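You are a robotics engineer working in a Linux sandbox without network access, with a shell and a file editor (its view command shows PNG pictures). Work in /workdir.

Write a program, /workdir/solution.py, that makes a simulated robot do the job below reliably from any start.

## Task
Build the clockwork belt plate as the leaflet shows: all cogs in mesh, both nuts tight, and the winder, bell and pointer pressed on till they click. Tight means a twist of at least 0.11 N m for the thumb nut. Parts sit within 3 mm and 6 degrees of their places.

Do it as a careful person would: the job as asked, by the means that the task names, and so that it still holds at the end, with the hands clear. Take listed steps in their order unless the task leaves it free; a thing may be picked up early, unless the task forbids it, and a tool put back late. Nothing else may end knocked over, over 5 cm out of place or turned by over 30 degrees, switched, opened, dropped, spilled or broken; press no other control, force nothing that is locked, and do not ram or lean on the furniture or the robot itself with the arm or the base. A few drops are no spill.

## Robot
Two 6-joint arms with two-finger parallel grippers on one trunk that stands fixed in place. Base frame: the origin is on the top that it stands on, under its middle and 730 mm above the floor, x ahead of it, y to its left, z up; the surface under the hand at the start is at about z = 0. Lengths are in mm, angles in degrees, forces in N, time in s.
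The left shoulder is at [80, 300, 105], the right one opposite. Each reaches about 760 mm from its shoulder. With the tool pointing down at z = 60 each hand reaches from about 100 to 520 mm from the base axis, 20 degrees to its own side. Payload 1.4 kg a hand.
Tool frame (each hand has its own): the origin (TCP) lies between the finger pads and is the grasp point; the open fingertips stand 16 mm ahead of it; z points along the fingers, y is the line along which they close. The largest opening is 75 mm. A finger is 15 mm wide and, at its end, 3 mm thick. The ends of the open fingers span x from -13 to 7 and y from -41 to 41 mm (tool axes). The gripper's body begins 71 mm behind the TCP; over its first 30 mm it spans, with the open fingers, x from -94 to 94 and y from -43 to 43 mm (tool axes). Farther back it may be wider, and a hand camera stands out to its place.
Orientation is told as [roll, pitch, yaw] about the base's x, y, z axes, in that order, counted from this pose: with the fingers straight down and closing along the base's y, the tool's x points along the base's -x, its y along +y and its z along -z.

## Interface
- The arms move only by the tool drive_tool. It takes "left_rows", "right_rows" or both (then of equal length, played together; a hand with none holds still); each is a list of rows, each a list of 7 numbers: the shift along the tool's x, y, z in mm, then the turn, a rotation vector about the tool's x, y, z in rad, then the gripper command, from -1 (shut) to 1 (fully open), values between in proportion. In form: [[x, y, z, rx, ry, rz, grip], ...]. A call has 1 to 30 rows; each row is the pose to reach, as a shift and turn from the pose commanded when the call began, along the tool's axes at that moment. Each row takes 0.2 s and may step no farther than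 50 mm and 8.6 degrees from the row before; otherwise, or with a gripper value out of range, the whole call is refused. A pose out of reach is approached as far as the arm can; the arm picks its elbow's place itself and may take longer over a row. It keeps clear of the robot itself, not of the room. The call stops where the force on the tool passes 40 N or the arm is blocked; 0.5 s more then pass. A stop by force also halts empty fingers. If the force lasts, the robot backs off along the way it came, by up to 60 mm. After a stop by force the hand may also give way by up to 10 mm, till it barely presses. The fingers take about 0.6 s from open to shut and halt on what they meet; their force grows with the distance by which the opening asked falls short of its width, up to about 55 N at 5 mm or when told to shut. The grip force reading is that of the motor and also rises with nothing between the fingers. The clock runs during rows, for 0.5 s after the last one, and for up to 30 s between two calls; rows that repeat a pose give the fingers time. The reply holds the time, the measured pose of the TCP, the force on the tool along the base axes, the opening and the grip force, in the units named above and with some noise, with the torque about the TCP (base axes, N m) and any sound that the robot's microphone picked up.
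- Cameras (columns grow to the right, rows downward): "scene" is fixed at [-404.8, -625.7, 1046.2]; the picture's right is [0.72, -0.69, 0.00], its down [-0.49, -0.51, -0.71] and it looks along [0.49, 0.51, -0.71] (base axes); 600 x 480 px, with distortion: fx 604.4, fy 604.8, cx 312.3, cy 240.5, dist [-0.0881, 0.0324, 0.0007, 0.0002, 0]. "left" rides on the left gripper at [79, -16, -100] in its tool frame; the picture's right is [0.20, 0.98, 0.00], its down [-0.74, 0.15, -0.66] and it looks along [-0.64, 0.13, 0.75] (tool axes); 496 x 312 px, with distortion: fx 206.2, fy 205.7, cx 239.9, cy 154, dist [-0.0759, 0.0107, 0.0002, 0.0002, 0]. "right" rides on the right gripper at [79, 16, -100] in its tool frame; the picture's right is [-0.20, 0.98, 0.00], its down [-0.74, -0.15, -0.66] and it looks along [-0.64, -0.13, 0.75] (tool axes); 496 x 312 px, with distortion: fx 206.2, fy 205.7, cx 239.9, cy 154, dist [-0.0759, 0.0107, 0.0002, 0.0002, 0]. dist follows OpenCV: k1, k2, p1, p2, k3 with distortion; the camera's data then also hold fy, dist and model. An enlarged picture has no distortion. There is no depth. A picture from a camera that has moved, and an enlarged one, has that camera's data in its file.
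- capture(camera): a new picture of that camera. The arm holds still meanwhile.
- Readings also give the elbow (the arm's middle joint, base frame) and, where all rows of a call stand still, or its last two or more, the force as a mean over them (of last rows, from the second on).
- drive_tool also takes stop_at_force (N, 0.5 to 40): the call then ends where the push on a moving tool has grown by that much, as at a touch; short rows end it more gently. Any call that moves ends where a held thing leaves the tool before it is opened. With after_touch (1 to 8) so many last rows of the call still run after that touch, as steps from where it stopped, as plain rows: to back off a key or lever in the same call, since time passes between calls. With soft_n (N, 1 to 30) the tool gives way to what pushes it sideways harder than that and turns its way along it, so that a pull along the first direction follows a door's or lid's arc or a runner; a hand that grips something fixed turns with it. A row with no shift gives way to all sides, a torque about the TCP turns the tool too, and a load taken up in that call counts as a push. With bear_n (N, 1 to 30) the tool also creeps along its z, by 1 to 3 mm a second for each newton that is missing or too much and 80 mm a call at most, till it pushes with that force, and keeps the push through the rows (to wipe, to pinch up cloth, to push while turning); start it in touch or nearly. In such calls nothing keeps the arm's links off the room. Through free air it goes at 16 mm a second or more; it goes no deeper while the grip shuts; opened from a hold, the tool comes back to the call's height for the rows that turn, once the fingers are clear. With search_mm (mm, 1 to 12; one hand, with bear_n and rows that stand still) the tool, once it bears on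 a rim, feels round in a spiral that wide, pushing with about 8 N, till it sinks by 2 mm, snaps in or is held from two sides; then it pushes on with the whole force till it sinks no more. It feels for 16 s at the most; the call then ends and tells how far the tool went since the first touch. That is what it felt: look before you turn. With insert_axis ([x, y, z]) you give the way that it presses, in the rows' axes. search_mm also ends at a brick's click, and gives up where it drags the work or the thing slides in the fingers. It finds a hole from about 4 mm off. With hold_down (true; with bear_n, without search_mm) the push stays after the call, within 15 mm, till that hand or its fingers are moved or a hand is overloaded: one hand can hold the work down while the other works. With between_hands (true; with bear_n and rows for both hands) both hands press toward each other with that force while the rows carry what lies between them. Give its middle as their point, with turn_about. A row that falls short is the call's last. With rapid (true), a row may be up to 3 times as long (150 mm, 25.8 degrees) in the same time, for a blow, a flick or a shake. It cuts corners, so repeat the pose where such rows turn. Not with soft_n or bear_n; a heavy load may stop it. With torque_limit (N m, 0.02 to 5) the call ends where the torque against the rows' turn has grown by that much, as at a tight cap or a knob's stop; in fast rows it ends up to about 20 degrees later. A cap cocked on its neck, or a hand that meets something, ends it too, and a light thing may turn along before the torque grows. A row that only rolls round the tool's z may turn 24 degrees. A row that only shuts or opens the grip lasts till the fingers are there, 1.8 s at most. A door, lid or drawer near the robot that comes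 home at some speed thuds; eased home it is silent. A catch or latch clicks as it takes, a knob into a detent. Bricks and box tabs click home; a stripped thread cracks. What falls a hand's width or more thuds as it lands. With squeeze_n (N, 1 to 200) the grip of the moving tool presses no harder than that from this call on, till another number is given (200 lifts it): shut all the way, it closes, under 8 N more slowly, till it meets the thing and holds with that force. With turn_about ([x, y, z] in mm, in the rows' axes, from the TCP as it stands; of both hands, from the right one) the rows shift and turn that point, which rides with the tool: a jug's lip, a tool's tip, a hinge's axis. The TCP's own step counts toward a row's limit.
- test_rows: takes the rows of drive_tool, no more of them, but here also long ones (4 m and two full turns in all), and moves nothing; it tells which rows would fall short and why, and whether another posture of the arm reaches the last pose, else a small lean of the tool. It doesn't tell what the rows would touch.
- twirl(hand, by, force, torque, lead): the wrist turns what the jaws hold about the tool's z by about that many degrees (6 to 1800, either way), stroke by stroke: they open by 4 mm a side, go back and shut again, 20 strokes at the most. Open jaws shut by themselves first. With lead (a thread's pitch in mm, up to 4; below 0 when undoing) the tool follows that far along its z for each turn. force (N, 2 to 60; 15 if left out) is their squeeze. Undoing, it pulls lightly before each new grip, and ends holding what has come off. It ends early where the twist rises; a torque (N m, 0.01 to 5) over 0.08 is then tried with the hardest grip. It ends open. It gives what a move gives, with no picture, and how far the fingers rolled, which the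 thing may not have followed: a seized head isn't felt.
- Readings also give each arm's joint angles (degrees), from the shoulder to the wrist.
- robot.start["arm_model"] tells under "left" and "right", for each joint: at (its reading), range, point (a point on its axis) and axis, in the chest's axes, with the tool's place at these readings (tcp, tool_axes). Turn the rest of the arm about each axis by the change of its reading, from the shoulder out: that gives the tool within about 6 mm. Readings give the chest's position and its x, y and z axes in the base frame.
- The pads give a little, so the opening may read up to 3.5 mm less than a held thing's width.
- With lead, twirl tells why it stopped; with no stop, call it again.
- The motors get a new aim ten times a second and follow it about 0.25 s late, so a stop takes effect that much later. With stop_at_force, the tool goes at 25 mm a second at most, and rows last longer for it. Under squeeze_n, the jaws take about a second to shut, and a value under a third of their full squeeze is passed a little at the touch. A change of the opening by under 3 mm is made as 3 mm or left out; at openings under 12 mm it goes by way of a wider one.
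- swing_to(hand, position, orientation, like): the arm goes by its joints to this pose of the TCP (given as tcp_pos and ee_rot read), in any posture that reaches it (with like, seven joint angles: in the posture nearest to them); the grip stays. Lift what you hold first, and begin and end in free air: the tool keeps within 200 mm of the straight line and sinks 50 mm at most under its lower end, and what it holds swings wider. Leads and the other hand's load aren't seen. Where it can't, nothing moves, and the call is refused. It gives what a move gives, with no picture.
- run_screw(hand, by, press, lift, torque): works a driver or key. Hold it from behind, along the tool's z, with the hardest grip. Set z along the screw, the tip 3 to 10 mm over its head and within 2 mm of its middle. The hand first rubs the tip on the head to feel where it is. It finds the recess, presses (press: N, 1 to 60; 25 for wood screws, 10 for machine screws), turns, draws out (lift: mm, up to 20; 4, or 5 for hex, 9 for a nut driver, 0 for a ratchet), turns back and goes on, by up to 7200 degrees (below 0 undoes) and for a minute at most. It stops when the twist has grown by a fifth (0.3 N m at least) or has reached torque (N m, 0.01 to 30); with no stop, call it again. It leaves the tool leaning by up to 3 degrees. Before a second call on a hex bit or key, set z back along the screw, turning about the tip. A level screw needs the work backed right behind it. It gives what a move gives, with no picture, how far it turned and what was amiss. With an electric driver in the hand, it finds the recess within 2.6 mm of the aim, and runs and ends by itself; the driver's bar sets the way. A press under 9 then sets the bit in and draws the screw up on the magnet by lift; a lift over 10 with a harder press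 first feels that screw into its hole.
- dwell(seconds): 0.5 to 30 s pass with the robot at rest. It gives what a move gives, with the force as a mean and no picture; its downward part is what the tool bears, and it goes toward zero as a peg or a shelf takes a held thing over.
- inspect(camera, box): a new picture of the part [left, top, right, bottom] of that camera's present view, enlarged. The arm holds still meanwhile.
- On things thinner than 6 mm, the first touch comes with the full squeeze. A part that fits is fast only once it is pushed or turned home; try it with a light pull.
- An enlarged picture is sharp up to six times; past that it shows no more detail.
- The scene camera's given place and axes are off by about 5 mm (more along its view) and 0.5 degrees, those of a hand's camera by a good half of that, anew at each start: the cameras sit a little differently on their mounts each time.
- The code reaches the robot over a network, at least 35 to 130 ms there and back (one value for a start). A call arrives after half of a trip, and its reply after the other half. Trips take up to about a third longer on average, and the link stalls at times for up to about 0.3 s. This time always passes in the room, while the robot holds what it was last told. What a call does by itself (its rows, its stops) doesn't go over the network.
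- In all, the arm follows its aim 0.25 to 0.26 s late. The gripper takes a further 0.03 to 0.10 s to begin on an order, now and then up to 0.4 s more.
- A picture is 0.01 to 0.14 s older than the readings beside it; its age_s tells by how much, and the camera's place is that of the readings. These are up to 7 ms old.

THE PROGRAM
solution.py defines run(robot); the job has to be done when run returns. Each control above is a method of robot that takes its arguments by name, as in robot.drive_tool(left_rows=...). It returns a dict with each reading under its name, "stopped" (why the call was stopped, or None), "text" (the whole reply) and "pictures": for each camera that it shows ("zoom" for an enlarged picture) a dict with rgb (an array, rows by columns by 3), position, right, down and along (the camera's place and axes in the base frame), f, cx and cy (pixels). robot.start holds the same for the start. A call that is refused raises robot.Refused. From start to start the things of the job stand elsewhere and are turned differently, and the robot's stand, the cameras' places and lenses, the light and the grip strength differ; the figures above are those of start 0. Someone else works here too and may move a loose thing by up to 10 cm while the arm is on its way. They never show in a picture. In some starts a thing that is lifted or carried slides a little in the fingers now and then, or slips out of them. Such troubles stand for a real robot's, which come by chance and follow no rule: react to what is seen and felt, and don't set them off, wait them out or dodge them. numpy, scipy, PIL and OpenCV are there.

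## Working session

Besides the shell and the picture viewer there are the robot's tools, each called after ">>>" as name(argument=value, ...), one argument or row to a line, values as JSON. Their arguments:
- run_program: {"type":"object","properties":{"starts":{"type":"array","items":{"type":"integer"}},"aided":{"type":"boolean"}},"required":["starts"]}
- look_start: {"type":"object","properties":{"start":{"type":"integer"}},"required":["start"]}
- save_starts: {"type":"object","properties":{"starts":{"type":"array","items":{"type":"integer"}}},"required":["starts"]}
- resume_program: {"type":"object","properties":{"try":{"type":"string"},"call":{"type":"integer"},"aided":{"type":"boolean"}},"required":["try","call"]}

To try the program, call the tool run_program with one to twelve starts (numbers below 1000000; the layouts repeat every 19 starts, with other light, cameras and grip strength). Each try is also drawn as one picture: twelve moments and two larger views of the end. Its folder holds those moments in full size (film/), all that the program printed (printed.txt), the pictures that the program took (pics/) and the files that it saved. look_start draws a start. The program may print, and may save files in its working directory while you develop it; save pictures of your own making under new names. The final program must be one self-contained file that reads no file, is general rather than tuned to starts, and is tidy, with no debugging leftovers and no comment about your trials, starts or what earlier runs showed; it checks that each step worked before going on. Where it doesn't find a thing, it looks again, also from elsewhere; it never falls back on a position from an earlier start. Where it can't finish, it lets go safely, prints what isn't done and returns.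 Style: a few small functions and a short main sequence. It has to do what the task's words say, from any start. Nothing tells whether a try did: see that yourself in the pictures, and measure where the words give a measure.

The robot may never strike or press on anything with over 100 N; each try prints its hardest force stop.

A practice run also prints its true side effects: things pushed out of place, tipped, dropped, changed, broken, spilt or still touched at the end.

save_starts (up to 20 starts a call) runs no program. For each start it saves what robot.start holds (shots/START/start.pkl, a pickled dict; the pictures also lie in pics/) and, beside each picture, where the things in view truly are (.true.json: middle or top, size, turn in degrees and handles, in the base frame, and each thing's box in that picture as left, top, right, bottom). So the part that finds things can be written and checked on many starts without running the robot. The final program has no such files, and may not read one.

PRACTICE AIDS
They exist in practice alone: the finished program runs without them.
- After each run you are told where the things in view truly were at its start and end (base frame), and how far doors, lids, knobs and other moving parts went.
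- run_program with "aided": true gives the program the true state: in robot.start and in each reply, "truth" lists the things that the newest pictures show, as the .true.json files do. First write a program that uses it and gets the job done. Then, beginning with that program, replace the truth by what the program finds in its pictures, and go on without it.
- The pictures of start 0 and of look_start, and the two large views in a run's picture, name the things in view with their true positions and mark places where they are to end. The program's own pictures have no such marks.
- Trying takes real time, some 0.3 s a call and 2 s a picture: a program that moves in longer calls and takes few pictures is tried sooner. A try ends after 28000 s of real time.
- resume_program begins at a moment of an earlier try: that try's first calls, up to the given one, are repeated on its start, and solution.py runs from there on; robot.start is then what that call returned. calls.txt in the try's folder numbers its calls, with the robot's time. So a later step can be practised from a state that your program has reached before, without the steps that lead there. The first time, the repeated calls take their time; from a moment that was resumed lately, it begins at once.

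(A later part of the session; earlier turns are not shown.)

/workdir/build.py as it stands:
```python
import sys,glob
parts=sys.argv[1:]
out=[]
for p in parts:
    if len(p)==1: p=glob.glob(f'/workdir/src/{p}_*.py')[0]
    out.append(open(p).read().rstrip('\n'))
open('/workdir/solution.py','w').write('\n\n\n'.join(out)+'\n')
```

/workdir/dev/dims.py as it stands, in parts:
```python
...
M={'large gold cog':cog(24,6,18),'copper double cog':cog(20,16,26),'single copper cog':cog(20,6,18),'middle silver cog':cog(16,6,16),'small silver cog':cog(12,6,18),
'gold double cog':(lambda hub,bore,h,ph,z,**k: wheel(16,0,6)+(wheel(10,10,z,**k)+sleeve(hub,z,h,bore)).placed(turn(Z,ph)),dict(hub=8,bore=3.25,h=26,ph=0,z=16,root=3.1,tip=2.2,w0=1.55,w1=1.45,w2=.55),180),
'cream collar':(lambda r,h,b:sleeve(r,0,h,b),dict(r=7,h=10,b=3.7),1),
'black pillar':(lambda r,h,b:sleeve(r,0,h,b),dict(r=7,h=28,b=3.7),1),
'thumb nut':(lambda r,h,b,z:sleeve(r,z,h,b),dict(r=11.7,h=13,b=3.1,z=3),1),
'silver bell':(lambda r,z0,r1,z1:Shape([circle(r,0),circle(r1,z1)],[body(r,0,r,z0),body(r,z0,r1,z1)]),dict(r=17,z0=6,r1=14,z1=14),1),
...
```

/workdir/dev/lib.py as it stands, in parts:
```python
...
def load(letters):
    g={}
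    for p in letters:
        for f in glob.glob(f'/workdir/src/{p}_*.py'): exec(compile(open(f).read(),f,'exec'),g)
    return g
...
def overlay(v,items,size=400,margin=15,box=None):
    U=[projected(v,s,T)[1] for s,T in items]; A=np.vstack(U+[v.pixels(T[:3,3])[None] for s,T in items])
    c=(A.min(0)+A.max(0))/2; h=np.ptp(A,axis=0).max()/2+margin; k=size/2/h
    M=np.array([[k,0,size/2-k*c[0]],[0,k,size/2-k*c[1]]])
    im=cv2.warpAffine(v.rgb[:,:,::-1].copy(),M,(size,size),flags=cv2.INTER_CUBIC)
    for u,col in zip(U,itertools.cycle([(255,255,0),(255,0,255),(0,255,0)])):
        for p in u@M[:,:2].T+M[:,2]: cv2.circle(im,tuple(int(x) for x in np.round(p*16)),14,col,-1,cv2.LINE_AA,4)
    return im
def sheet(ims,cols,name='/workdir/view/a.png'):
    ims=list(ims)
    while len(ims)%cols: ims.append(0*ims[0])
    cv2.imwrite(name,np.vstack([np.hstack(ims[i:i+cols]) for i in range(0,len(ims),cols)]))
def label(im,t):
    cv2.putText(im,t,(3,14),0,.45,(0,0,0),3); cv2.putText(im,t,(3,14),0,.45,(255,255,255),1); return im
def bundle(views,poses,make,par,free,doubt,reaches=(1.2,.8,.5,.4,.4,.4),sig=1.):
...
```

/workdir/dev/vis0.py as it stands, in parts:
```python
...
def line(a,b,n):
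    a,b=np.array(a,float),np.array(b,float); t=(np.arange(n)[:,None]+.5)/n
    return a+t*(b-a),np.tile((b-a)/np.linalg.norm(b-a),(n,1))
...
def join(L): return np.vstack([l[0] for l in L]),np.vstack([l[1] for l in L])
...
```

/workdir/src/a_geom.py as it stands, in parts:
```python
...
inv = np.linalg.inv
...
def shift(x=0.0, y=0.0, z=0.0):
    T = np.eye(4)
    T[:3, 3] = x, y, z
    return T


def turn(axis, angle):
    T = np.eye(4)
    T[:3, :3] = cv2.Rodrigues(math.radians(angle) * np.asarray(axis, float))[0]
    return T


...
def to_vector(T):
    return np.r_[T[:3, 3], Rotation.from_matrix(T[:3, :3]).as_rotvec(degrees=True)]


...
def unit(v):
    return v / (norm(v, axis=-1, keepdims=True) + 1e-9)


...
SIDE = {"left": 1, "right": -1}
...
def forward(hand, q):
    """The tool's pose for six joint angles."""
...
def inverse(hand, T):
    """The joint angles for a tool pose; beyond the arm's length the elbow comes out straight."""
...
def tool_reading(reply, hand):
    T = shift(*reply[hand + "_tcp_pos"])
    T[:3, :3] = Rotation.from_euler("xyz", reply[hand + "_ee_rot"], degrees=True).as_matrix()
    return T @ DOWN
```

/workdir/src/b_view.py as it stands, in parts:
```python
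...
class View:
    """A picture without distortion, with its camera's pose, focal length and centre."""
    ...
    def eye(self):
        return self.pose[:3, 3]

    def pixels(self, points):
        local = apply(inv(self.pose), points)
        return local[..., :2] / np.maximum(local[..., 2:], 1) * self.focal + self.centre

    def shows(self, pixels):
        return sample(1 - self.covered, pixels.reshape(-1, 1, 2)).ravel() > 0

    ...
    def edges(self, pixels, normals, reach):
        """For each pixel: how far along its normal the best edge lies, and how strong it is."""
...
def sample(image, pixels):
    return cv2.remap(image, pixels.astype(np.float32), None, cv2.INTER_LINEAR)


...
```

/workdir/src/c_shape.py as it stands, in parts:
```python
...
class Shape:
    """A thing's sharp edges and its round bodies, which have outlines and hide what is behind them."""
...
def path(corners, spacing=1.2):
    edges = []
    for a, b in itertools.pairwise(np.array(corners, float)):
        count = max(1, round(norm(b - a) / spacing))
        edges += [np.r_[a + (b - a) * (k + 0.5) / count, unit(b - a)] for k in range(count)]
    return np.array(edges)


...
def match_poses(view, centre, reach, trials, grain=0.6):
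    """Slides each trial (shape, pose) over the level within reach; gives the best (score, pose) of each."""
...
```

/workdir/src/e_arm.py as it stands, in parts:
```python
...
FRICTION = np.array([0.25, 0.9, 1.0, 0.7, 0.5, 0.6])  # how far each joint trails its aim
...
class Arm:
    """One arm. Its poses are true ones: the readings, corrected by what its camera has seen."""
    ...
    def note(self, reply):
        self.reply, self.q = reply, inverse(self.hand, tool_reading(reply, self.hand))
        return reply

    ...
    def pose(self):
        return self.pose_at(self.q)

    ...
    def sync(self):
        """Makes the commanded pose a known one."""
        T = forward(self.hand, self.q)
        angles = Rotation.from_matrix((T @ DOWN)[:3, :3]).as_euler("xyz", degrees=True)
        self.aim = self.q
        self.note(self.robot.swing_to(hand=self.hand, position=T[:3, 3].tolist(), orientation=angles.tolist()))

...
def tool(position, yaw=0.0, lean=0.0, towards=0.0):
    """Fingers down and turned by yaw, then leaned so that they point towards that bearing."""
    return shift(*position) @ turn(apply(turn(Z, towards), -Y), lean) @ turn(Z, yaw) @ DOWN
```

```bash
cd /workdir && head -50 runs/010_start16/printed.txt; grep -A1 -E "^right|sync" runs/010_start16/printed.txt | tail -13
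```

```text
sync [ 0.04  0.   -0.   -0.   -0.    0.04]
left 0 0.35 0.75 [ 0.19  2.24  3.79  0.03  0.41 -2.5 ] (312, 496, 3)
    [-0.18  0.34  0.27 -0.89  0.66  2.04 -3.32 -1.64  0.13 -0.39 -0.63  0.13 -0.02  0.03 -0.01]
left 1 0.36 0.64 [ 0.62 -0.92 -0.7   0.01  0.16  0.14] (312, 496, 3)
    [-0.31  0.4   0.14 -0.87  0.66  1.76 -5.11 -2.55  0.2   0.12 -0.11  0.39 -0.03  0.01 -0.04]
left 2 0.36 0.74 [ 0.4  -0.05  0.89  0.06  0.2  -0.18] (312, 496, 3)
    [-0.33  0.47  0.09 -0.98  0.64  1.78 -5.79 -1.99  0.22 -0.34 -0.08  0.58  0.02  0.06  0.02]
left 3 0.46 0.75 [ 0.32  0.   -0.39 -0.16 -0.03  0.43] (333, 980, 3)
    [-0.26  0.6  -0.13 -0.89  0.63  1.76 -5.89 -1.33  0.22 -0.38 -0.17  0.55  0.04  0.07  0.03]
left 4 0.48 0.72 [-1.21 -0.05 -0.07  0.03  0.06 -0.34] (312, 496, 3)
    [-0.21  0.5   0.07 -1.    0.63  1.89 -5.27 -1.36  0.2  -0.19  0.08  0.34  0.04  0.08  0.03]
servo 0 [ 0.77 -1.72  0.4 ] [ 0.04  0.19 -0.41 -0.04 -0.07  0.02] [ 0.43  1.    0.84 -0.6  -0.67 -0.79]
servo 1 [ 1.45  1.22 -1.79] [-0.3   0.07  0.29 -0.3  -0.07 -0.22] [-0.22 -1.06  0.54 -0.34 -0.67 -0.55]
servo 2 [ 0.18 -0.93  1.71] [ 0.03  0.   -0.42  0.25 -0.1  -0.19] [ 0.4  -1.06 -0.63  0.25 -0.64 -0.58]
servo 3 [ 0.15  0.59 -1.09] [-0.11  0.05  0.17 -0.06 -0.11 -0.23] [-0.11 -1.11  0.38 -0.28 -0.63 -0.54]
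servo 4 [-0.04 -0.02 -0.49] [ 0.03  0.04  0.06 -0.    0.02 -0.29] [ 0.37 -1.15 -0.69 -0.33  0.7  -0.47]
servo 5 [ 0.45 -1.    3.21] [ 0.06 -0.02 -0.71  0.51  0.03 -0.16] [ 0.34 -1.1   1.09 -0.84  0.7   0.88]
servo 6 [-0.41  1.95 -3.29] [-0.11 -0.06  0.87 -0.5   0.04  0.06] [ 0.   -1.06  0.22 -0.34  0.68  0.65]
servo 0 [ 0.56 -1.03  3.06] [ 0.09 -0.19 -0.47  0.23  0.05  0.13] [-0.46 -1.38  0.68 -0.57 -0.72  0.71]
servo 1 [-0.06 -0.61  0.75] [ 0.06 -0.18  0.08 -0.1   0.03  0.4 ] [-0.51 -1.2   0.61 -0.46 -0.71  0.44]
servo 2 [ 0.23 -0.41  0.66] [ 0.06 -0.21  0.12 -0.21  0.09  0.1 ] [-0.57 -0.99 -0.72  0.31 -0.76 -0.68]
servo 3 [ 0.33 -0.31  0.76] [ 0.   -0.26  0.17 -0.26 -0.    0.05] [-0.58 -0.74 -0.9   0.57 -0.67 -0.63]
servo 4 [-0.58  0.59  0.94] [-0.02 -0.19  0.08  0.13  0.02  0.03] [-0.56 -0.55 -0.98  0.45 -0.69 -0.6 ]
servo 5 [-2.14  3.03  0.92] [-0.19 -0.28  0.31  0.57  0.02  0.05] [-0.39 -0.27  0.3  -0.26 -0.69 -0.63]
servo 6 [-1.43 -0.19  0.74] [ 0.13 -0.15  0.09  0.17 -0.03  0.07] [ 0.24 -0.12 -1.07 -0.43 -0.64 -0.65]
servo 0 [0.97 0.18 1.55] [-0.12  0.06 -0.46  0.32  0.02  0.24] [ 0.32  1.22  0.76 -0.74  0.49  0.62]
servo 1 [1.27 0.08 1.26] [-0.11  0.03 -0.36  0.18  0.1   0.34] [ 0.43 -1.42  1.12 -0.93  0.41  0.52]
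servo 2 [0.95 0.49 0.06] [-0.1  -0.08  0.11 -0.17  0.08 -0.05] [ 0.53 -1.3   1.02 -0.76  0.43 -0.63]
servo 3 [-0.26 -0.23 -0.56] [ 0.07  0.16 -0.15  0.12  0.06  0.02] [ 0.46  1.05 -0.85  0.43  0.45 -0.71]
servo 4 [ 1.25  1.6  -0.05] [-0.22  0.01 -0.01  0.08  0.13 -0.06] [-0.17 -1.31  1.03 -0.84  0.38 -0.62]
servo 5 [-1.84  0.73 -4.09] [ 0.06  0.08  0.85 -0.38 -0.12 -0.08] [ 0.41 -1.39  0.19 -0.47 -0.52 -0.6 ]
servo 6 [ 0.79  0.84 -0.77] [-0.12  0.17 -0.11  0.08  0.05 -0.17] [-0.05 -1.56 -0.74  0.35  0.44 -0.51]
servo 0 [-0.22  0.88 -1.71] [-0.06 -0.08  0.51 -0.39  0.01 -0.29] [-0.42  1.14  0.47 -0.37  0.43 -0.62]
servo 1 [-1.11 -0.85 -1.85] [ 0.23  0.37 -0.02  0.08 -0.01  0.  ] [ 0.17  0.76 -0.72  0.26  0.45  0.52]
servo 2 [ 0.31  0.27 -0.43] [-0.13  0.15 -0.09  0.07 -0.1   0.05] [-0.29 -1.64 -0.65 -0.44  0.54  0.48]
servo 3 [-0.26 -0.87  2.92] [ 0.11 -0.52 -0.04 -0.01 -0.06  0.08] [ 0.07 -1.12  0.51 -0.36  0.5   0.44]
servo 4 [0.32 0.26 1.2 ] [-0.07 -0.25  0.03 -0.04  0.02  0.1 ] [-0.22  1.02  0.44 -0.33  0.42  0.42]
servo 5 [-0.22 -0.72  0.8 ] [ 0.11 -0.22  0.07 -0.12  0.02  0.19] [-0.05  1.23  0.43 -0.32  0.42  0.34]
servo 6 [ 0.14  0.12 -2.16] [-0.06  0.57 -0.21  0.17 -0.02  0.12] [-0.16  0.66 -0.51  0.09  0.46  0.41]
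sync [-0.    0.02 -0.04  0.01  0.   -0.  ]
right 0 0.32 0.68 [-2.86  3.55 -2.05  1.21  1.27 -2.35] (312, 496, 3)
    [ 0.68 -0.24 -0.05  0.46  1.34 -1.82  1.19  0.11  0.13 -0.1   0.31 -0.07  0.   -0.   -0.04]
right 1 0.37 0.69 [-2.42  1.07  0.26  0.35 -0.11  0.16] (312, 496, 3)
    [ 0.53 -0.04 -0.31  0.63  1.46 -1.87  1.75  2.57  0.16 -0.51 -1.16 -1.96  0.04  0.09  0.05]
right 2 0.45 0.72 [ 0.54  0.94  0.06 -0.04  0.19 -0.16] (312, 496, 3)
    [ 0.37 -0.2  -0.07  0.51  1.49 -2.16  0.2   3.85  0.08 -0.88 -1.05 -1.72  0.03  0.14  0.09]
right 3 0.35 0.65 [ 0.64  2.42  0.33  0.17  0.08 -0.14] (312, 496, 3)
    [ 0.22 -0.18  0.55 -0.12  1.47 -2.39 -0.44  4.6   0.04 -0.62  0.73 -3.99  0.03  0.15  0.09]
right 4 0.45 0.67 [ 0.18 -0.82 -0.18 -0.1   0.17 -0.12] (312, 496, 3)
    [ 0.19 -0.26  0.63 -0.15  1.49 -2.45 -0.58  5.05  0.03 -0.52  0.55 -3.95  0.02  0.18  0.11]
left 0 0.35 0.75 [ 0.19  2.24  3.79  0.03  0.41 -2.5 ] (312, 496, 3)
--
sync [-0.    0.02 -0.04  0.01  0.   -0.  ]
right 0 0.32 0.68 [-2.86  3.55 -2.05  1.21  1.27 -2.35] (312, 496, 3)
    [ 0.68 -0.24 -0.05  0.46  1.34 -1.82  1.19  0.11  0.13 -0.1   0.31 -0.07  0.   -0.   -0.04]
right 1 0.37 0.69 [-2.42  1.07  0.26  0.35 -0.11  0.16] (312, 496, 3)
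    [ 0.53 -0.04 -0.31  0.63  1.46 -1.87  1.75  2.57  0.16 -0.51 -1.16 -1.96  0.04  0.09  0.05]
right 2 0.45 0.72 [ 0.54  0.94  0.06 -0.04  0.19 -0.16] (312, 496, 3)
    [ 0.37 -0.2  -0.07  0.51  1.49 -2.16  0.2   3.85  0.08 -0.88 -1.05 -1.72  0.03  0.14  0.09]
right 3 0.35 0.65 [ 0.64  2.42  0.33  0.17  0.08 -0.14] (312, 496, 3)
    [ 0.22 -0.18  0.55 -0.12  1.47 -2.39 -0.44  4.6   0.04 -0.62  0.73 -3.99  0.03  0.15  0.09]
right 4 0.45 0.67 [ 0.18 -0.82 -0.18 -0.1   0.17 -0.12] (312, 496, 3)
    [ 0.19 -0.26  0.63 -0.15  1.49 -2.45 -0.58  5.05  0.03 -0.52  0.55 -3.95  0.02  0.18  0.11]
```

```bash
cd /workdir && cat dev/e4.py | head -30; python3 - <<'E'
import pickle,sys
sys.path.insert(0,'dev')
from lib import *
L=pickle.load(open('runs/008_start9/log.pkl','rb'))
if isinstance(L,dict): print(L.keys())
prev=None
for e in L[:75]:
    if not isinstance(e,dict) or 'cmd' not in e: continue
    q=inverse('left',tool_reading(e['r'],'left')); c=inverse('left',e['cmd'])
    if prev is not None: print(e['tag'],'dcmd',c-prev[1],'dq',q-prev[0],'lag',c-q)
    prev=q,c
E
```

```text
def look(robot,cam,P,w,T=None):
    p=robot.start['pictures'][cam]
    if T is not None: p=T
    u=project(p,P); H,W=p['rgb'].shape[:2]
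    return robot.inspect(camera=cam,box=[int(max(0,u[0]-w)),int(max(0,u[1]-w*H/W)),int(min(W,u[0]+w)),int(min(H,u[1]+w*H/W))])['pictures']['zoom']
def run(robot):
    out=[]; rng=np.random.default_rng(1)
    a={h:Arm(robot,h) for h in SIDE}
    a['left'].go(tool([330,200,120],-20,5))
    a['left'].g=-.3
    r=a['left'].go(tool([330,100,110],0,0),hold=2); T=read(r,'left')
    a['right'].go(tool([330,-200,130],30,10))
    a['right'].go(tool([330,-70,110],90,35),hold=2)
    p=robot.capture(camera='right')['pictures']['right']
    pics=[(T,look(robot,'right',T[:3,3]+T[:3,:3]@[-10,0,-10],42,p)),(T,look(robot,'right',T[:3,3]+T[:3,:3]@[-10,0,-60],120,p))]
    a['right'].go(tool([330,-200,130],30,10))
    a['left'].go(tool([330,200,120],-20,10))
    q={h:ik(h,a[h].cmd) for h in SIDE}
    r=robot.dwell(seconds=1)
    for i in range(50):
        rows={};rec={}
        hold=[0,2,4][i%3]
        for h in SIDE:
            q0=ik(h,read(r,h)); c0=ik(h,a[h].cmd)
            sg=np.where(rng.random(6)<.5+(q[h]-q0)*.2,1,-1)
            c=q0+sg*rng.uniform(.5,2.2,6)*[.3,1,1,.7,.5,.6]
            T=fk(h,c); rows[h+'_rows']=[row(inv(a[h].cmd)@T,a[h].g)]*(1+hold); a[h].cmd=T; rec[h]=(q0,c0,c)
        r=robot.drive_tool(**rows)
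        out.append((hold,r['time'],{h:(*rec[h],ik(h,read(r,h))) for h in SIDE}))
    # stiffness: press on the board in front of the plate
```

```bash
cd /workdir && cat > dev/c3.py <<'E'
import pickle
np.set_printoptions(precision=2,suppress=True,linewidth=200)
def both(arms,aims):
    rows={}
    for h,a in arms.items():
        s=inv(forward(h,a.aim)); st=[to_vector(s@forward(h,x)) for x in aims[h]]
        rows[h+'_rows']=[np.r_[v[:3],np.radians(v[3:]),0].tolist() for v in st]; a.aim=aims[h][-1]
    r=arms['left'].robot.drive_tool(**rows)
    for a in arms.values(): a.note(r)
def lin(a,b,n): return list(np.linspace(a,b,n+1)[1:])
def run(robot):
    arms={h:Arm(robot,h) for h in SIDE}; log=[]
    for a in arms.values(): a.sync()
    rng=np.random.default_rng(0)
    for trial in range(4):
        G={h:tool([rng.uniform(290,350),SIDE[h]*rng.uniform(170,300),85],rng.uniform(-90,90)) for h in arms}
        q={h:inverse(h,G[h]) for h in arms}
        d={h:q[h]-inverse(h,shift(z=20)@G[h])+[1,0,0,0,1.5,1.5] for h in arms}
        lead={h:np.sign(d[h])*FRICTION for h in arms}
        both(arms,{h:lin(arms[h].aim,q[h]-d[h]-lead[h],25) for h in arms})
        for it in range(4):
            both(arms,{h:lin(arms[h].aim,q[h]-d[h]-lead[h],2)+lin(q[h]-d[h]-lead[h],q[h]+lead[h],4)+[q[h]+lead[h]] for h in arms})
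            for h,a in arms.items():
                log.append(f'{h} {trial} run {it} {a.pose[:3,3]-G[h][:3,3]} {a.q-q[h]} lead {a.aim-a.q}'+(f' d {d[h]}' if it==0 else ''))
                if it<3: lead[h]=a.aim-a.q
        for it in range(1,4):
            both(arms,{h:lin(arms[h].aim,inverse(h,shift(z=-3*it)@G[h])+lead[h],2) for h in arms})
            for h,a in arms.items(): log.append(f'{h} {trial} down {it} {a.pose[:3,3]-G[h][:3,3]}')
    print('\n'.join(sorted(log,key=lambda s:s[0])))
    for j in range(5):
        seq={h:[] for h in arms}
        for k in [2.5]+[.12]*7:
            q0={h:a.q for h,a in arms.items()}
            both(arms,{h:[a.aim+k*np.eye(6)[j]*(1 if j in(0,4) else -1)] for h,a in arms.items()})
            for h,a in arms.items(): seq[h].append((a.q-q0[h])[j])
        print('joint',j+1,[np.array(s) for s in seq.values()])
E
python3 build.py a b c d e dev/c3.py
```

```text
(no output)
```

>>> run_program(
  starts=[16],
)

```text
start 16: the program ran to its end; ended at 104 s after 74 calls; force stops 0; side effects: none; picture: runs/011_start16/film.png
truly, at the start (base frame, mm): belt plate middle [317.0, 50.0, 36.0], turned -90.0 degrees; large gold cog middle [482.0, -213.0, 18.0], turned 15.0 degrees; copper double cog middle [218.0, -140.0, 22.0], turned 33.0 degrees; middle silver cog middle [265.0, 220.0, 17.0], turned 22.0 degrees; gold double cog middle [345.0, 215.0, 22.0], turned 92.0 degrees; single copper cog middle [238.0, 307.0, 18.0], turned 28.0 degrees; small silver cog middle [260.0, -221.0, 18.0], turned 79.0 degrees; cream collar middle [496.0, -20.0, 14.0], turned 176.0 degrees; bridge bar middle [455.0, 50.0, 22.0], turned -90.0 degrees; black pillar middle [507.0, 158.0, 23.0], turned -10.0 degrees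; black pillar middle [499.0, 211.0, 23.0], turned 46.0 degrees; thumb nut middle [315.0, 314.0, 16.0], turned 72.0 degrees; thumb nut middle [299.0, -125.0, 16.0], turned 71.0 degrees; butterfly winder middle [276.0, -299.0, 14.0], turned -95.0 degrees; silver bell middle [383.0, 372.0, 18.0], turned -69.0 degrees; red pointer middle [410.0, -220.0, 16.0], turned 93.0 degrees
truly, at the end (base frame, mm): belt plate middle [317.0, 50.0, 36.0], turned -90.0 degrees; large gold cog middle [482.0, -213.0, 18.0], turned 15.0 degrees; copper double cog middle [218.0, -140.0, 22.0], turned 33.0 degrees; middle silver cog middle [265.0, 220.0, 17.0], turned 22.0 degrees; gold double cog middle [345.0, 215.0, 22.0], turned 92.0 degrees; single copper cog middle [238.0, 307.0, 18.0], turned 28.0 degrees; small silver cog middle [260.0, -221.0, 18.0], turned 79.0 degrees; cream collar middle [496.0, -20.0, 14.0], turned 176.0 degrees; bridge bar middle [455.0, 50.0, 22.0], turned -90.0 degrees; black pillar middle [507.0, 158.0, 23.0], turned -10.0 degrees; black pillar middle [499.0, 211.0, 23.0], turned 46.0 degrees; thumb nut middle [315.0, 314.0, 16.0], turned 72.0 degrees; thumb nut middle [299.0, -125.0, 16.0], turned 71.0 degrees; butterfly winder middle [276.0, -299.0, 14.0], turned -95.0 degrees; silver bell middle [383.0, 372.0, 18.0], turned -69.0 degrees; red pointer middle [410.0, -220.0, 16.0], turned 93.0 degrees
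.11  0.33 -8.  ]
right 1 run 0 [-1.2  -0.34 -1.3 ] [-0.19  0.02  0.31 -0.02 -0.18  0.2 ] lead [ 0.44  0.88  0.69 -0.68  0.68  0.4 ] d [ 1.    0.57  3.97 -4.54  1.5   1.5 ]
right 1 run 1 [-0.   -0.64  0.4 ] [-0.25 -0.16  0.12 -0.14 -0.22 -0.26] lead [ 0.69  1.04  0.57 -0.54  0.89  0.66]
right 1 run 2 [ 0.6   1.16 -0.5 ] [ 0.42  0.21 -0.16  0.03  0.31  0.31] lead [ 0.28  0.84  0.73 -0.57  0.59  0.35]
right 1 run 3 [ 0.3  -0.34  0.4 ] [-0.07 -0.08 -0.01 -0.11 -0.02 -0.38] lead [ 0.35  0.91  0.74 -0.46  0.6   0.72]
right 1 down 1 [ 0.3  -0.34 -2.3 ]
right 1 down 2 [ 0.4  -0.34 -5.5 ]
right 1 down 3 [ 0.1  -0.44 -8.4 ]
right 2 run 0 [-0.54 -0.19 -1.1 ] [-0.13  0.21  0.08  0.02 -0.18 -0.17] lead [ 0.38  0.69  0.92 -0.72  0.68  0.77] d [ 1.    0.57  3.97 -4.55  1.5   1.5 ]
right 2 run 1 [ 0.26 -0.19  0.2 ] [-0.03 -0.05 -0.01 -0.04  0.1   0.24] lead [ 0.41  0.74  0.93 -0.67  0.59  0.53]
right 2 run 2 [ 0.06 -0.69 -0.4 ] [-0.27 -0.16  0.23 -0.26 -0.21 -0.21] lead [ 0.68  0.9   0.7  -0.42  0.8   0.74]
right 2 run 3 [-0.24  0.01  1.  ] [ 0.12 -0.   -0.21  0.31  0.11 -0.22] lead [ 0.56  0.9   0.91 -0.72  0.69  0.96]
right 2 down 1 [ 0.06  0.11 -2.6 ]
right 2 down 2 [-0.74  0.41 -5.6 ]
right 2 down 3 [ 0.46  0.61 -8.3 ]
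right 3 run 0 [-0.26 -0.82 -1.2 ] [-0.31  0.2   0.1  -0.03 -0.24 -0.21] lead [ 0.56  0.7   0.9  -0.67  0.74  0.81] d [ 1.    0.58  3.98 -4.55  1.5   1.5 ]
right 3 run 1 [-0.26 -0.72 -0.1 ] [-0.16  0.02  0.02  0.06  0.02  0.13] lead [ 0.72  0.68  0.88 -0.72  0.72  0.68]
right 3 run 2 [-0.96  0.28 -1.6 ] [ 0.03 -0.    0.39 -0.24 -0.17 -0.18] lead [ 0.69  0.68  0.49 -0.48  0.89  0.86]
right 3 run 3 [0.84 0.58 1.5 ] [ 0.25 -0.01 -0.35  0.19  0.27  0.14] lead [ 0.44  0.69  0.85 -0.68  0.62  0.71]
right 3 down 1 [ 1.24  0.68 -1.1 ]
right 3 down 2 [ 0.64  0.48 -3.8 ]
right 3 down 3 [ 1.44  0.48 -6.7 ]
joint 1 [array([2.1 , 0.07, 0.13, 0.14, 0.11, 0.12, 0.13, 0.35]), array([2.32, 0.07, 0.05, 0.08, 0.12, 0.08, 0.23, 0.1 ])]
joint 2 [array([-0.7 , -0.25,  0.  , -0.02,  0.  , -0.54,  0.01, -0.02]), array([-0.36, -0.32, -0.09, -0.44, -0.02,  0.01, -0.02, -0.36])]
joint 3 [array([-1.04, -0.11, -0.41,  0.04, -0.08, -0.06, -0.13, -0.1 ]), array([-0.44, -0.39, -0.24, -0.01, -0.04, -0.42,  0.03, -0.05])]
joint 4 [array([-1.2 , -0.61, -0.04, -0.07, -0.45, -0.12,  0.  ,  0.02]), array([-1.85, -0.42, -0.11, -0.38, -0.12,  0.02,  0.  , -0.37])]
joint 5 [array([1.82, 0.45, 0.06, 0.27, 0.14, 0.04, 0.01, 0.  ]), array([ 1.82,  0.51, -0.  , -0.02,  0.5 ,  0.1 , -0.  ,  0.08])]
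```

```bash
cd /workdir && head -42 runs/011_start16/printed.txt
```

```text
left 0 run 0 [-1.12  0.43 -1.  ] [-0.25  0.12  0.05  0.21 -0.5  -0.23] lead [ 0.5   0.78  0.95 -0.91  1.    0.83] d [ 1.    0.54  3.96 -4.5   1.5   1.5 ]
left 0 run 1 [ 0.68 -0.07 -0.7 ] [-0.04 -0.02  0.17 -0.37  0.03  0.09] lead [ 0.54  0.8   0.78 -0.54  0.97  0.74]
left 0 run 2 [-0.62  0.73 -0.1 ] [-0.13 -0.03  0.06  0.14 -0.11 -0.11] lead [ 0.67  0.83  0.72 -0.68  1.08  0.85]
left 0 run 3 [-0.42 -0.17 -0.8 ] [ 0.15  0.08  0.13 -0.1   0.17  0.18] lead [ 0.52  0.75  0.58 -0.58  0.92  0.68]
left 0 down 1 [ 0.38 -0.27 -2.3 ]
left 0 down 2 [ 0.28 -0.47 -5.  ]
left 0 down 3 [-0.12 -0.47 -8.1 ]
left 1 run 0 [-0.8   0.57 -1.8 ] [-0.32  0.18  0.28 -0.13 -0.38 -0.17] lead [ 0.57  0.72  0.72 -0.57  0.88  0.77] d [ 1.    0.53  3.97 -4.49  1.5   1.5 ]
left 1 run 1 [-0.7  -0.13 -0.3 ] [ 0.1  -0.02  0.11  0.03  0.07 -0.05] lead [ 0.47  0.74  0.61 -0.6   0.81  0.82]
left 1 run 2 [ 0.2  -0.43 -0.3 ] [ 0.08  0.06 -0.01 -0.06  0.    0.03] lead [ 0.38  0.68  0.62 -0.54  0.81  0.79]
left 1 run 3 [-0.2   0.27  0.1 ] [-0.1  -0.07  0.06 -0.01 -0.1  -0.06] lead [ 0.49  0.75  0.55 -0.52  0.91  0.85]
left 1 down 1 [ 0.5   0.37 -1.7 ]
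left 1 down 2 [ 0.8   0.37 -4.5 ]
left 1 down 3 [ 0.8   0.07 -7.2 ]
left 2 run 0 [-0.94  0.33 -0.9 ] [-0.19 -0.2   0.51 -0.32 -0.36 -0.13] lead [ 0.44  1.1   0.49 -0.38  0.86  0.73] d [ 1.    0.47  3.99 -4.46  1.5   1.5 ]
left 2 run 1 [0.66 0.23 0.6 ] [-0.12  0.3  -0.47  0.36 -0.12 -0.26] lead [ 0.57  0.8   0.97 -0.74  0.98  0.99]
left 2 run 2 [ 0.06  0.13 -0.4 ] [-0.01  0.07  0.01  0.01  0.05  0.15] lead [ 0.58  0.73  0.96 -0.75  0.93  0.84]
left 2 run 3 [ 0.06  0.43 -1.3 ] [-0.02 -0.    0.29 -0.33  0.09 -0.16] lead [ 0.6   0.74  0.67 -0.42  0.84  1.  ]
left 2 down 1 [ 0.16  0.03 -3.5 ]
left 2 down 2 [ 0.06  0.13 -6.3 ]
left 2 down 3 [-0.54  0.13 -9.3 ]
left 3 run 0 [-1.68  0.85 -2.5 ] [-0.22  0.24  0.33  0.03 -0.35 -0.22] lead [ 0.47  0.66  0.67 -0.73  0.85  0.82] d [ 1.    0.58  3.98 -4.56  1.5   1.5 ]
left 3 run 1 [0.32 0.85 0.3 ] [-0.25 -0.25  0.16 -0.18 -0.07 -0.04] lead [ 0.72  0.91  0.51 -0.56  0.92  0.86]
left 3 run 2 [ 0.12 -1.35 -0.4 ] [ 0.27  0.28 -0.18  0.04  0.04  0.17] lead [ 0.45  0.64  0.69 -0.59  0.89  0.69]
left 3 run 3 [-0.88  0.35 -1.1 ] [ 0.09 -0.    0.29 -0.1   0.12 -0.  ] lead [ 0.36  0.64  0.4  -0.49  0.77  0.7 ]
left 3 down 1 [ 0.42 -0.15 -2.5 ]
left 3 down 2 [-0.08 -0.05 -5.7 ]
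left 3 down 3 [-0.28  0.05 -8.3 ]
right 0 run 0 [-1.09 -0.87 -1.1 ] [-0.49  0.03  0.17  0.07 -0.51 -0.29] lead [ 0.74  0.87  0.83 -0.77  1.01  0.89] d [ 1.    0.58  4.04 -4.63  1.5   1.5 ]
right 0 run 1 [ 0.21  0.43 -0.5 ] [ 0.18  0.22 -0.05 -0.06  0.17  0.37] lead [ 0.56  0.65  0.88 -0.71  0.84  0.52]
right 0 run 2 [-0.19 -0.07 -0.7 ] [ 0.03 -0.08  0.23 -0.16  0.   -0.37] lead [ 0.53  0.72  0.65 -0.55  0.84  0.89]
right 0 run 3 [ 0.51 -0.17  1.3 ] [-0.17 -0.09 -0.25  0.15 -0.12  0.12] lead [ 0.7   0.81  0.9  -0.71  0.96  0.77]
right 0 down 1 [ 0.41  0.43 -1.4 ]
right 0 down 2 [ 0.21  0.43 -4.5 ]
right 0 down 3 [ 0.11  0.33 -8.  ]
right 1 run 0 [-1.2  -0.34 -1.3 ] [-0.19  0.02  0.31 -0.02 -0.18  0.2 ] lead [ 0.44  0.88  0.69 -0.68  0.68  0.4 ] d [ 1.    0.57  3.97 -4.54  1.5   1.5 ]
right 1 run 1 [-0.   -0.64  0.4 ] [-0.25 -0.16  0.12 -0.14 -0.22 -0.26] lead [ 0.69  1.04  0.57 -0.54  0.89  0.66]
right 1 run 2 [ 0.6   1.16 -0.5 ] [ 0.42  0.21 -0.16  0.03  0.31  0.31] lead [ 0.28  0.84  0.73 -0.57  0.59  0.35]
right 1 run 3 [ 0.3  -0.34  0.4 ] [-0.07 -0.08 -0.01 -0.11 -0.02 -0.38] lead [ 0.35  0.91  0.74 -0.46  0.6   0.72]
right 1 down 1 [ 0.3  -0.34 -2.3 ]
right 1 down 2 [ 0.4  -0.34 -5.5 ]
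right 1 down 3 [ 0.1  -0.44 -8.4 ]
```

```bash
cd /workdir
cd dev && cat > fing.py <<'E'
from lib import *
d=pickle.load(open('../runs/010_start16/log.pkl','rb'))
ims=[]
for hand,w,T,pk in d['fingers'][3:6]+d['fingers'][9:12]:
    v=View(*pk); v.pose=inv(T)@v.pose
    for sg in (1,-1):
        if not v.shows(v.pixels(np.array([[6,sg*(w/2+2),10.]])))[0]: continue
        yy,zz=np.meshgrid(np.arange(-8,16,.1),np.arange(-22,22,.1))
        im=sample(v.rgb,v.pixels(np.dstack([0*yy+6,sg*(w/2+yy),zz])))[:,:,::-1]
        im=(255*(im/255.)**.55).astype(np.uint8).copy()
        for y in(0,5,10): cv2.line(im,(80+y*10,0),(80+y*10,440),(0,255,255),1)
        for z in(-10,0,10,16): cv2.line(im,(0,220+z*10),(240,220+z*10),(0,255,255),1)
        ims.append(label(im,f'{hand} {w} {sg}'))
sheet(ims,8)
E
python3 fing.py
```

```text
(no output)
```

View /workdir/view/a.png

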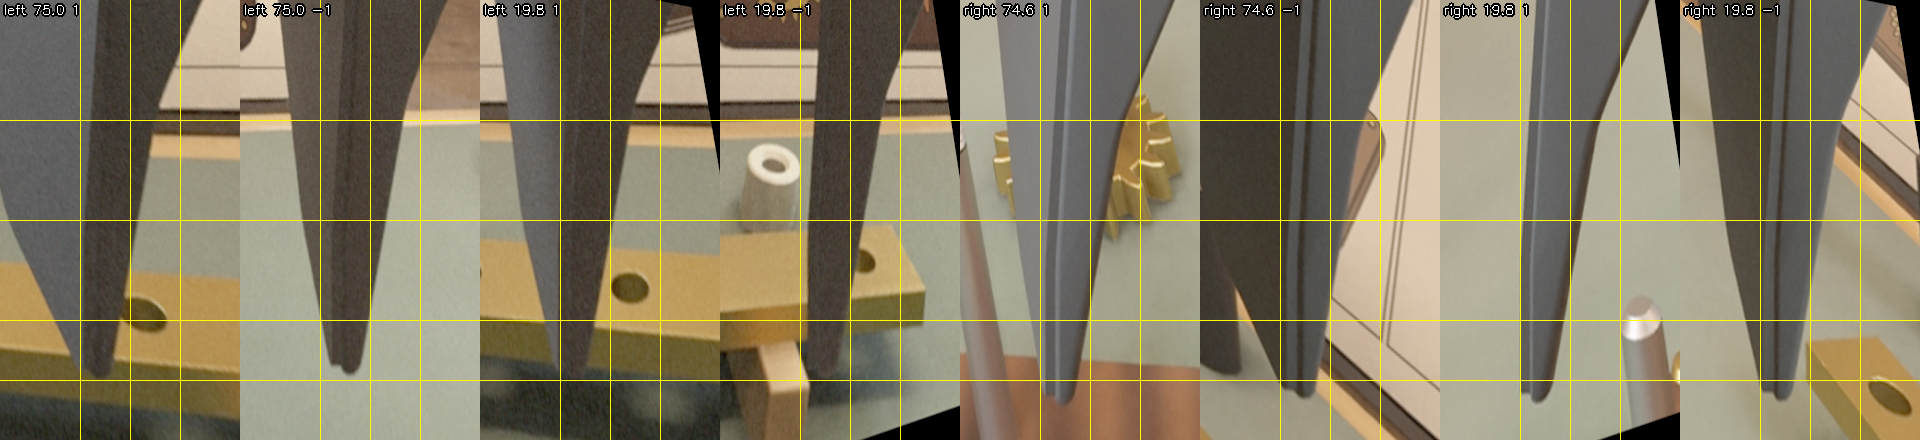

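```bash
cd /workdir/dev && cat > fing2.py <<'E'
from lib import *
d=pickle.load(open('../runs/010_start16/log.pkl','rb'))
def fingers(w,p):
    y0,y1,z1,y2,x1,x2,yt=p
    e=np.vstack([path([(6,y0,15),(x1,y1,z1),(x2,y2,-22)],1.0),path([(6,yt-.5,16),(6,yt+.5,16)],.25)])+[0,w/2,0,0,0,0]
    return Shape([e,e*[1,-1,1,1,-1,1]])
V=[]
for hand,w,T,pk in d['fingers']:
    v=View(*pk); v.pose=inv(T)@v.pose; V.append((hand=='right',w,v))
x=np.r_[3,7.5,-11,12,6,6,1.8,0,0,-.3,0,0,2.]
for reach in(12,8,5,3,3,3):
    obs=[]
    for h,w,v in V:
        e=fingers(w,x[:7]); P=e.edges[:,:3]+x[7+3*h:][:3]; u=v.pixels(P); n=unit(v.pixels(P+.01*e.edges[:,3:])-u)[:,::-1]*[1,-1]
        o,s=v.edges(u,n,reach); obs.append((u+o[:,None]*n,n,np.minimum(s/.5,1)*v.shows(u+5*n)*v.shows(u-5*n)))
    def f(y):
        r=[]
        for (h,w,v),(m,n,s) in zip(V,obs):
            P=fingers(w,y[:7]).edges[:,:3]
            if len(P)!=len(m): return np.ones(1+sum(len(o[0]) for o in obs))*9
            r.append(((v.pixels(P+y[7+3*h:][:3])-m)*n).sum(1)*s)
        return np.r_[np.concatenate(r),(y[2]+11)*2]
    s=least_squares(f,x,loss='cauchy'); x=s.x; print(x,np.median(abs(s.fun[s.fun!=0])))
sheet([overlay(v,[(fingers(w,x[:7]),shift(*x[7+3*h:][:3]))],300) for h,w,v in V if w<50],4)
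print(d['left'][0][9:12]@d['left'][1][:3,:3].T,d['right'][0][9:12]@d['right'][1][:3,:3].T)
E
python3 fing2.py
cat > dims2.py <<'E'
from dims import *
d=pickle.load(open('../runs/010_start16/log.pkl','rb'))
ims=[]
for name,(make,par,per) in M.items():
    views,poses=[],[]
    for hand,t,Tt,pk in d['parts']:
        if t['name']==name and 'single' not in name:
            v=View(*pk); c=np.array([t['centre'][0]+0,t['centre'][1],t['foot_top_z'][0]]); sh=make(**par)
            base=shift(z=6)@turn(X,102)@shift(z=-16) if 'winder' in name else np.eye(4)
            res=match_poses(v,c+[0,0,10],14,[(sh,shift(*c)@turn(Z,a)@base) for a in np.arange(0,per,3)],.4)
            s,T=max(res,key=lambda x:x[0]); views.append(v); poses.append(T)
            print('  %.2f'%s,(T[:3,3]-c),end='')
    if not views: continue
    print('\n',name)
    par,P=bundle(views,poses,make,par,[k for k in par],[3,3,.3,*([3,3] if 'winder' in name else [.3,.3]),10],(1.5,1,.6,.4,.3,.3))
    ims+=[overlay(v,[(make(**par),T)],380,8) for v,T in list(zip(views,P))[:1 if 'cog' in name else 2]]
sheet(ims[:20],5,'/workdir/view/b.png')
E
python3 dims2.py
```

```text
[   2.99    7.59  -11.01   12.01    6.03    6.18 -294.86    0.94   -0.67   -1.61    0.97    0.21    0.05] 1.2186463889316024
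[       3.          7.59      -11.         12.15        6.1         6.06 12867560.22        1.38       -0.88       -2.51        1.06        0.22       -0.28] 0.8336526716396777
[ 2.99e+00  7.57e+00 -1.10e+01  1.21e+01  6.08e+00  6.09e+00  2.57e+08  1.38e+00 -8.87e-01 -2.48e+00  1.08e+00  2.24e-01 -2.33e-01] 0.6514319031091427
[ 3.04e+00  7.60e+00 -1.10e+01  1.21e+01  6.10e+00  6.13e+00 -5.04e+10  1.34e+00 -9.04e-01 -2.44e+00  1.02e+00  2.01e-01 -1.43e-01] 0.4062711197032847
[ 3.04e+00  7.60e+00 -1.10e+01  1.21e+01  6.09e+00  6.13e+00 -1.51e+11  1.35e+00 -9.07e-01 -2.41e+00  1.01e+00  1.98e-01 -9.66e-02] 0.3739702931260631
[ 3.05e+00  7.61e+00 -1.10e+01  1.21e+01  6.08e+00  6.12e+00  1.99e+11  1.33e+00 -9.07e-01 -2.40e+00  9.95e-01  1.95e-01 -9.39e-02] 0.3699433178002255
[-0.31 -0.13  0.2 ] [ 2.24 -0.06 -3.34]
  0.48 [-4.  2.  0.]  0.50 [-3.6  0.8  0. ]
 large gold cog
{'hub': 7.92, 'bore': 3.1, 'h': 17.51, 'root': 3.26, 'tip': 1.92, 'w0': 1.81, 'w1': 1.59, 'w2': 0.57} rms 0.28 [0.96, 0.92]
  0.54 [-6.4 -1.6  0. ]  0.66 [-2.4 -3.6  0. ]
 copper double cog
{'hub': 7.87, 'bore': 3.09, 'h': 25.86, 'root': 3.35, 'tip': 1.79, 'w0': 1.76, 'w1': 1.53, 'w2': 0.52} rms 0.33 [0.7, 0.89]
  0.68 [-3.6  2.8  0. ]  0.56 [-3.2  0.8  0. ]
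 middle silver cog
{'hub': 7.87, 'bore': 3.06, 'h': 15.68, 'root': 3.27, 'tip': 1.87, 'w0': 1.61, 'w1': 1.43, 'w2': 0.44} rms 0.39 [0.94, 0.84]
  0.63 [-6.  -0.4  0. ]  0.59 [-3.6 -2.4  0. ]
 small silver cog
{'hub': 7.84, 'bore': 3.12, 'h': 17.58, 'root': 3.38, 'tip': 1.65, 'w0': 1.57, 'w1': 1.38, 'w2': 0.34} rms 0.47 [0.92, 0.83]
  0.58 [-3.6  3.6  0. ]  0.54 [-3.2  0.8  0. ]
 gold double cog
{'hub': 8.0, 'bore': 3.12, 'h': 25.82, 'ph': 0.06, 'z': 15.84, 'root': 3.18, 'tip': 2.03, 'w0': 1.6, 'w1': 1.37, 'w2': 0.48} rms 0.40 [0.85, 0.79]
  0.79 [-3.6  3.2  0. ]  0.77 [-1.2  1.2  0. ]
 cream collar
{'r': 7.03, 'h': 9.07, 'b': 3.01} rms 0.27 [0.91, 0.86]
  0.54 [-5.2  5.2  0. ]  0.55 [-4.   1.6  0. ]  0.53 [-4.8  3.2  0. ]  0.57 [-4.4  1.2  0. ]
 black pillar
{'r': 6.79, 'h': 26.93, 'b': 3.25} rms 0.46 [0.73, 0.72, 0.7, 0.73]
  0.74 [-5.6  2.8  0. ]  0.77 [-4.4  1.2  0. ]  0.80 [-6.  -0.4  0. ]  0.74 [-3.2 -2.   0. ]
 thumb nut
{'r': 11.57, 'h': 12.7, 'b': 3.24, 'z': 3.5} rms 0.26 [0.84, 0.81, 0.87, 0.8]
  0.66 [-7.6  3.6  0. ]  0.70 [-4.8  2.   0. ]
 silver bell
{'r': 16.71, 'z0': -3.74, 'r1': 13.8, 'z1': 14.0} rms 0.35 [0.62, 0.67]
  0.75 [-6.  -4.8  0. ]  0.69 [-4.  -7.6  0. ]
 red pointer
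{'r': 7.0, 'h0': 10.1, 'r1': 5.26, 'h': 13.23, 'tl': 18.9, 'tw': 2.52, 'tz': 2.32, 'tz0': 0.0} rms 0.34 [0.8, 0.78]
  0.61 [10.36 -1.64  9.33]  0.62 [12.43 -0.82  9.33]
 butterfly winder
{'r': 6.01, 'h': 10.89, 'ro': 9.57, 'ri': 4.38, 'cz': 22.46, 'cy': 10.07, 't': 1.14} rms 0.42 [0.84, 0.83]
```

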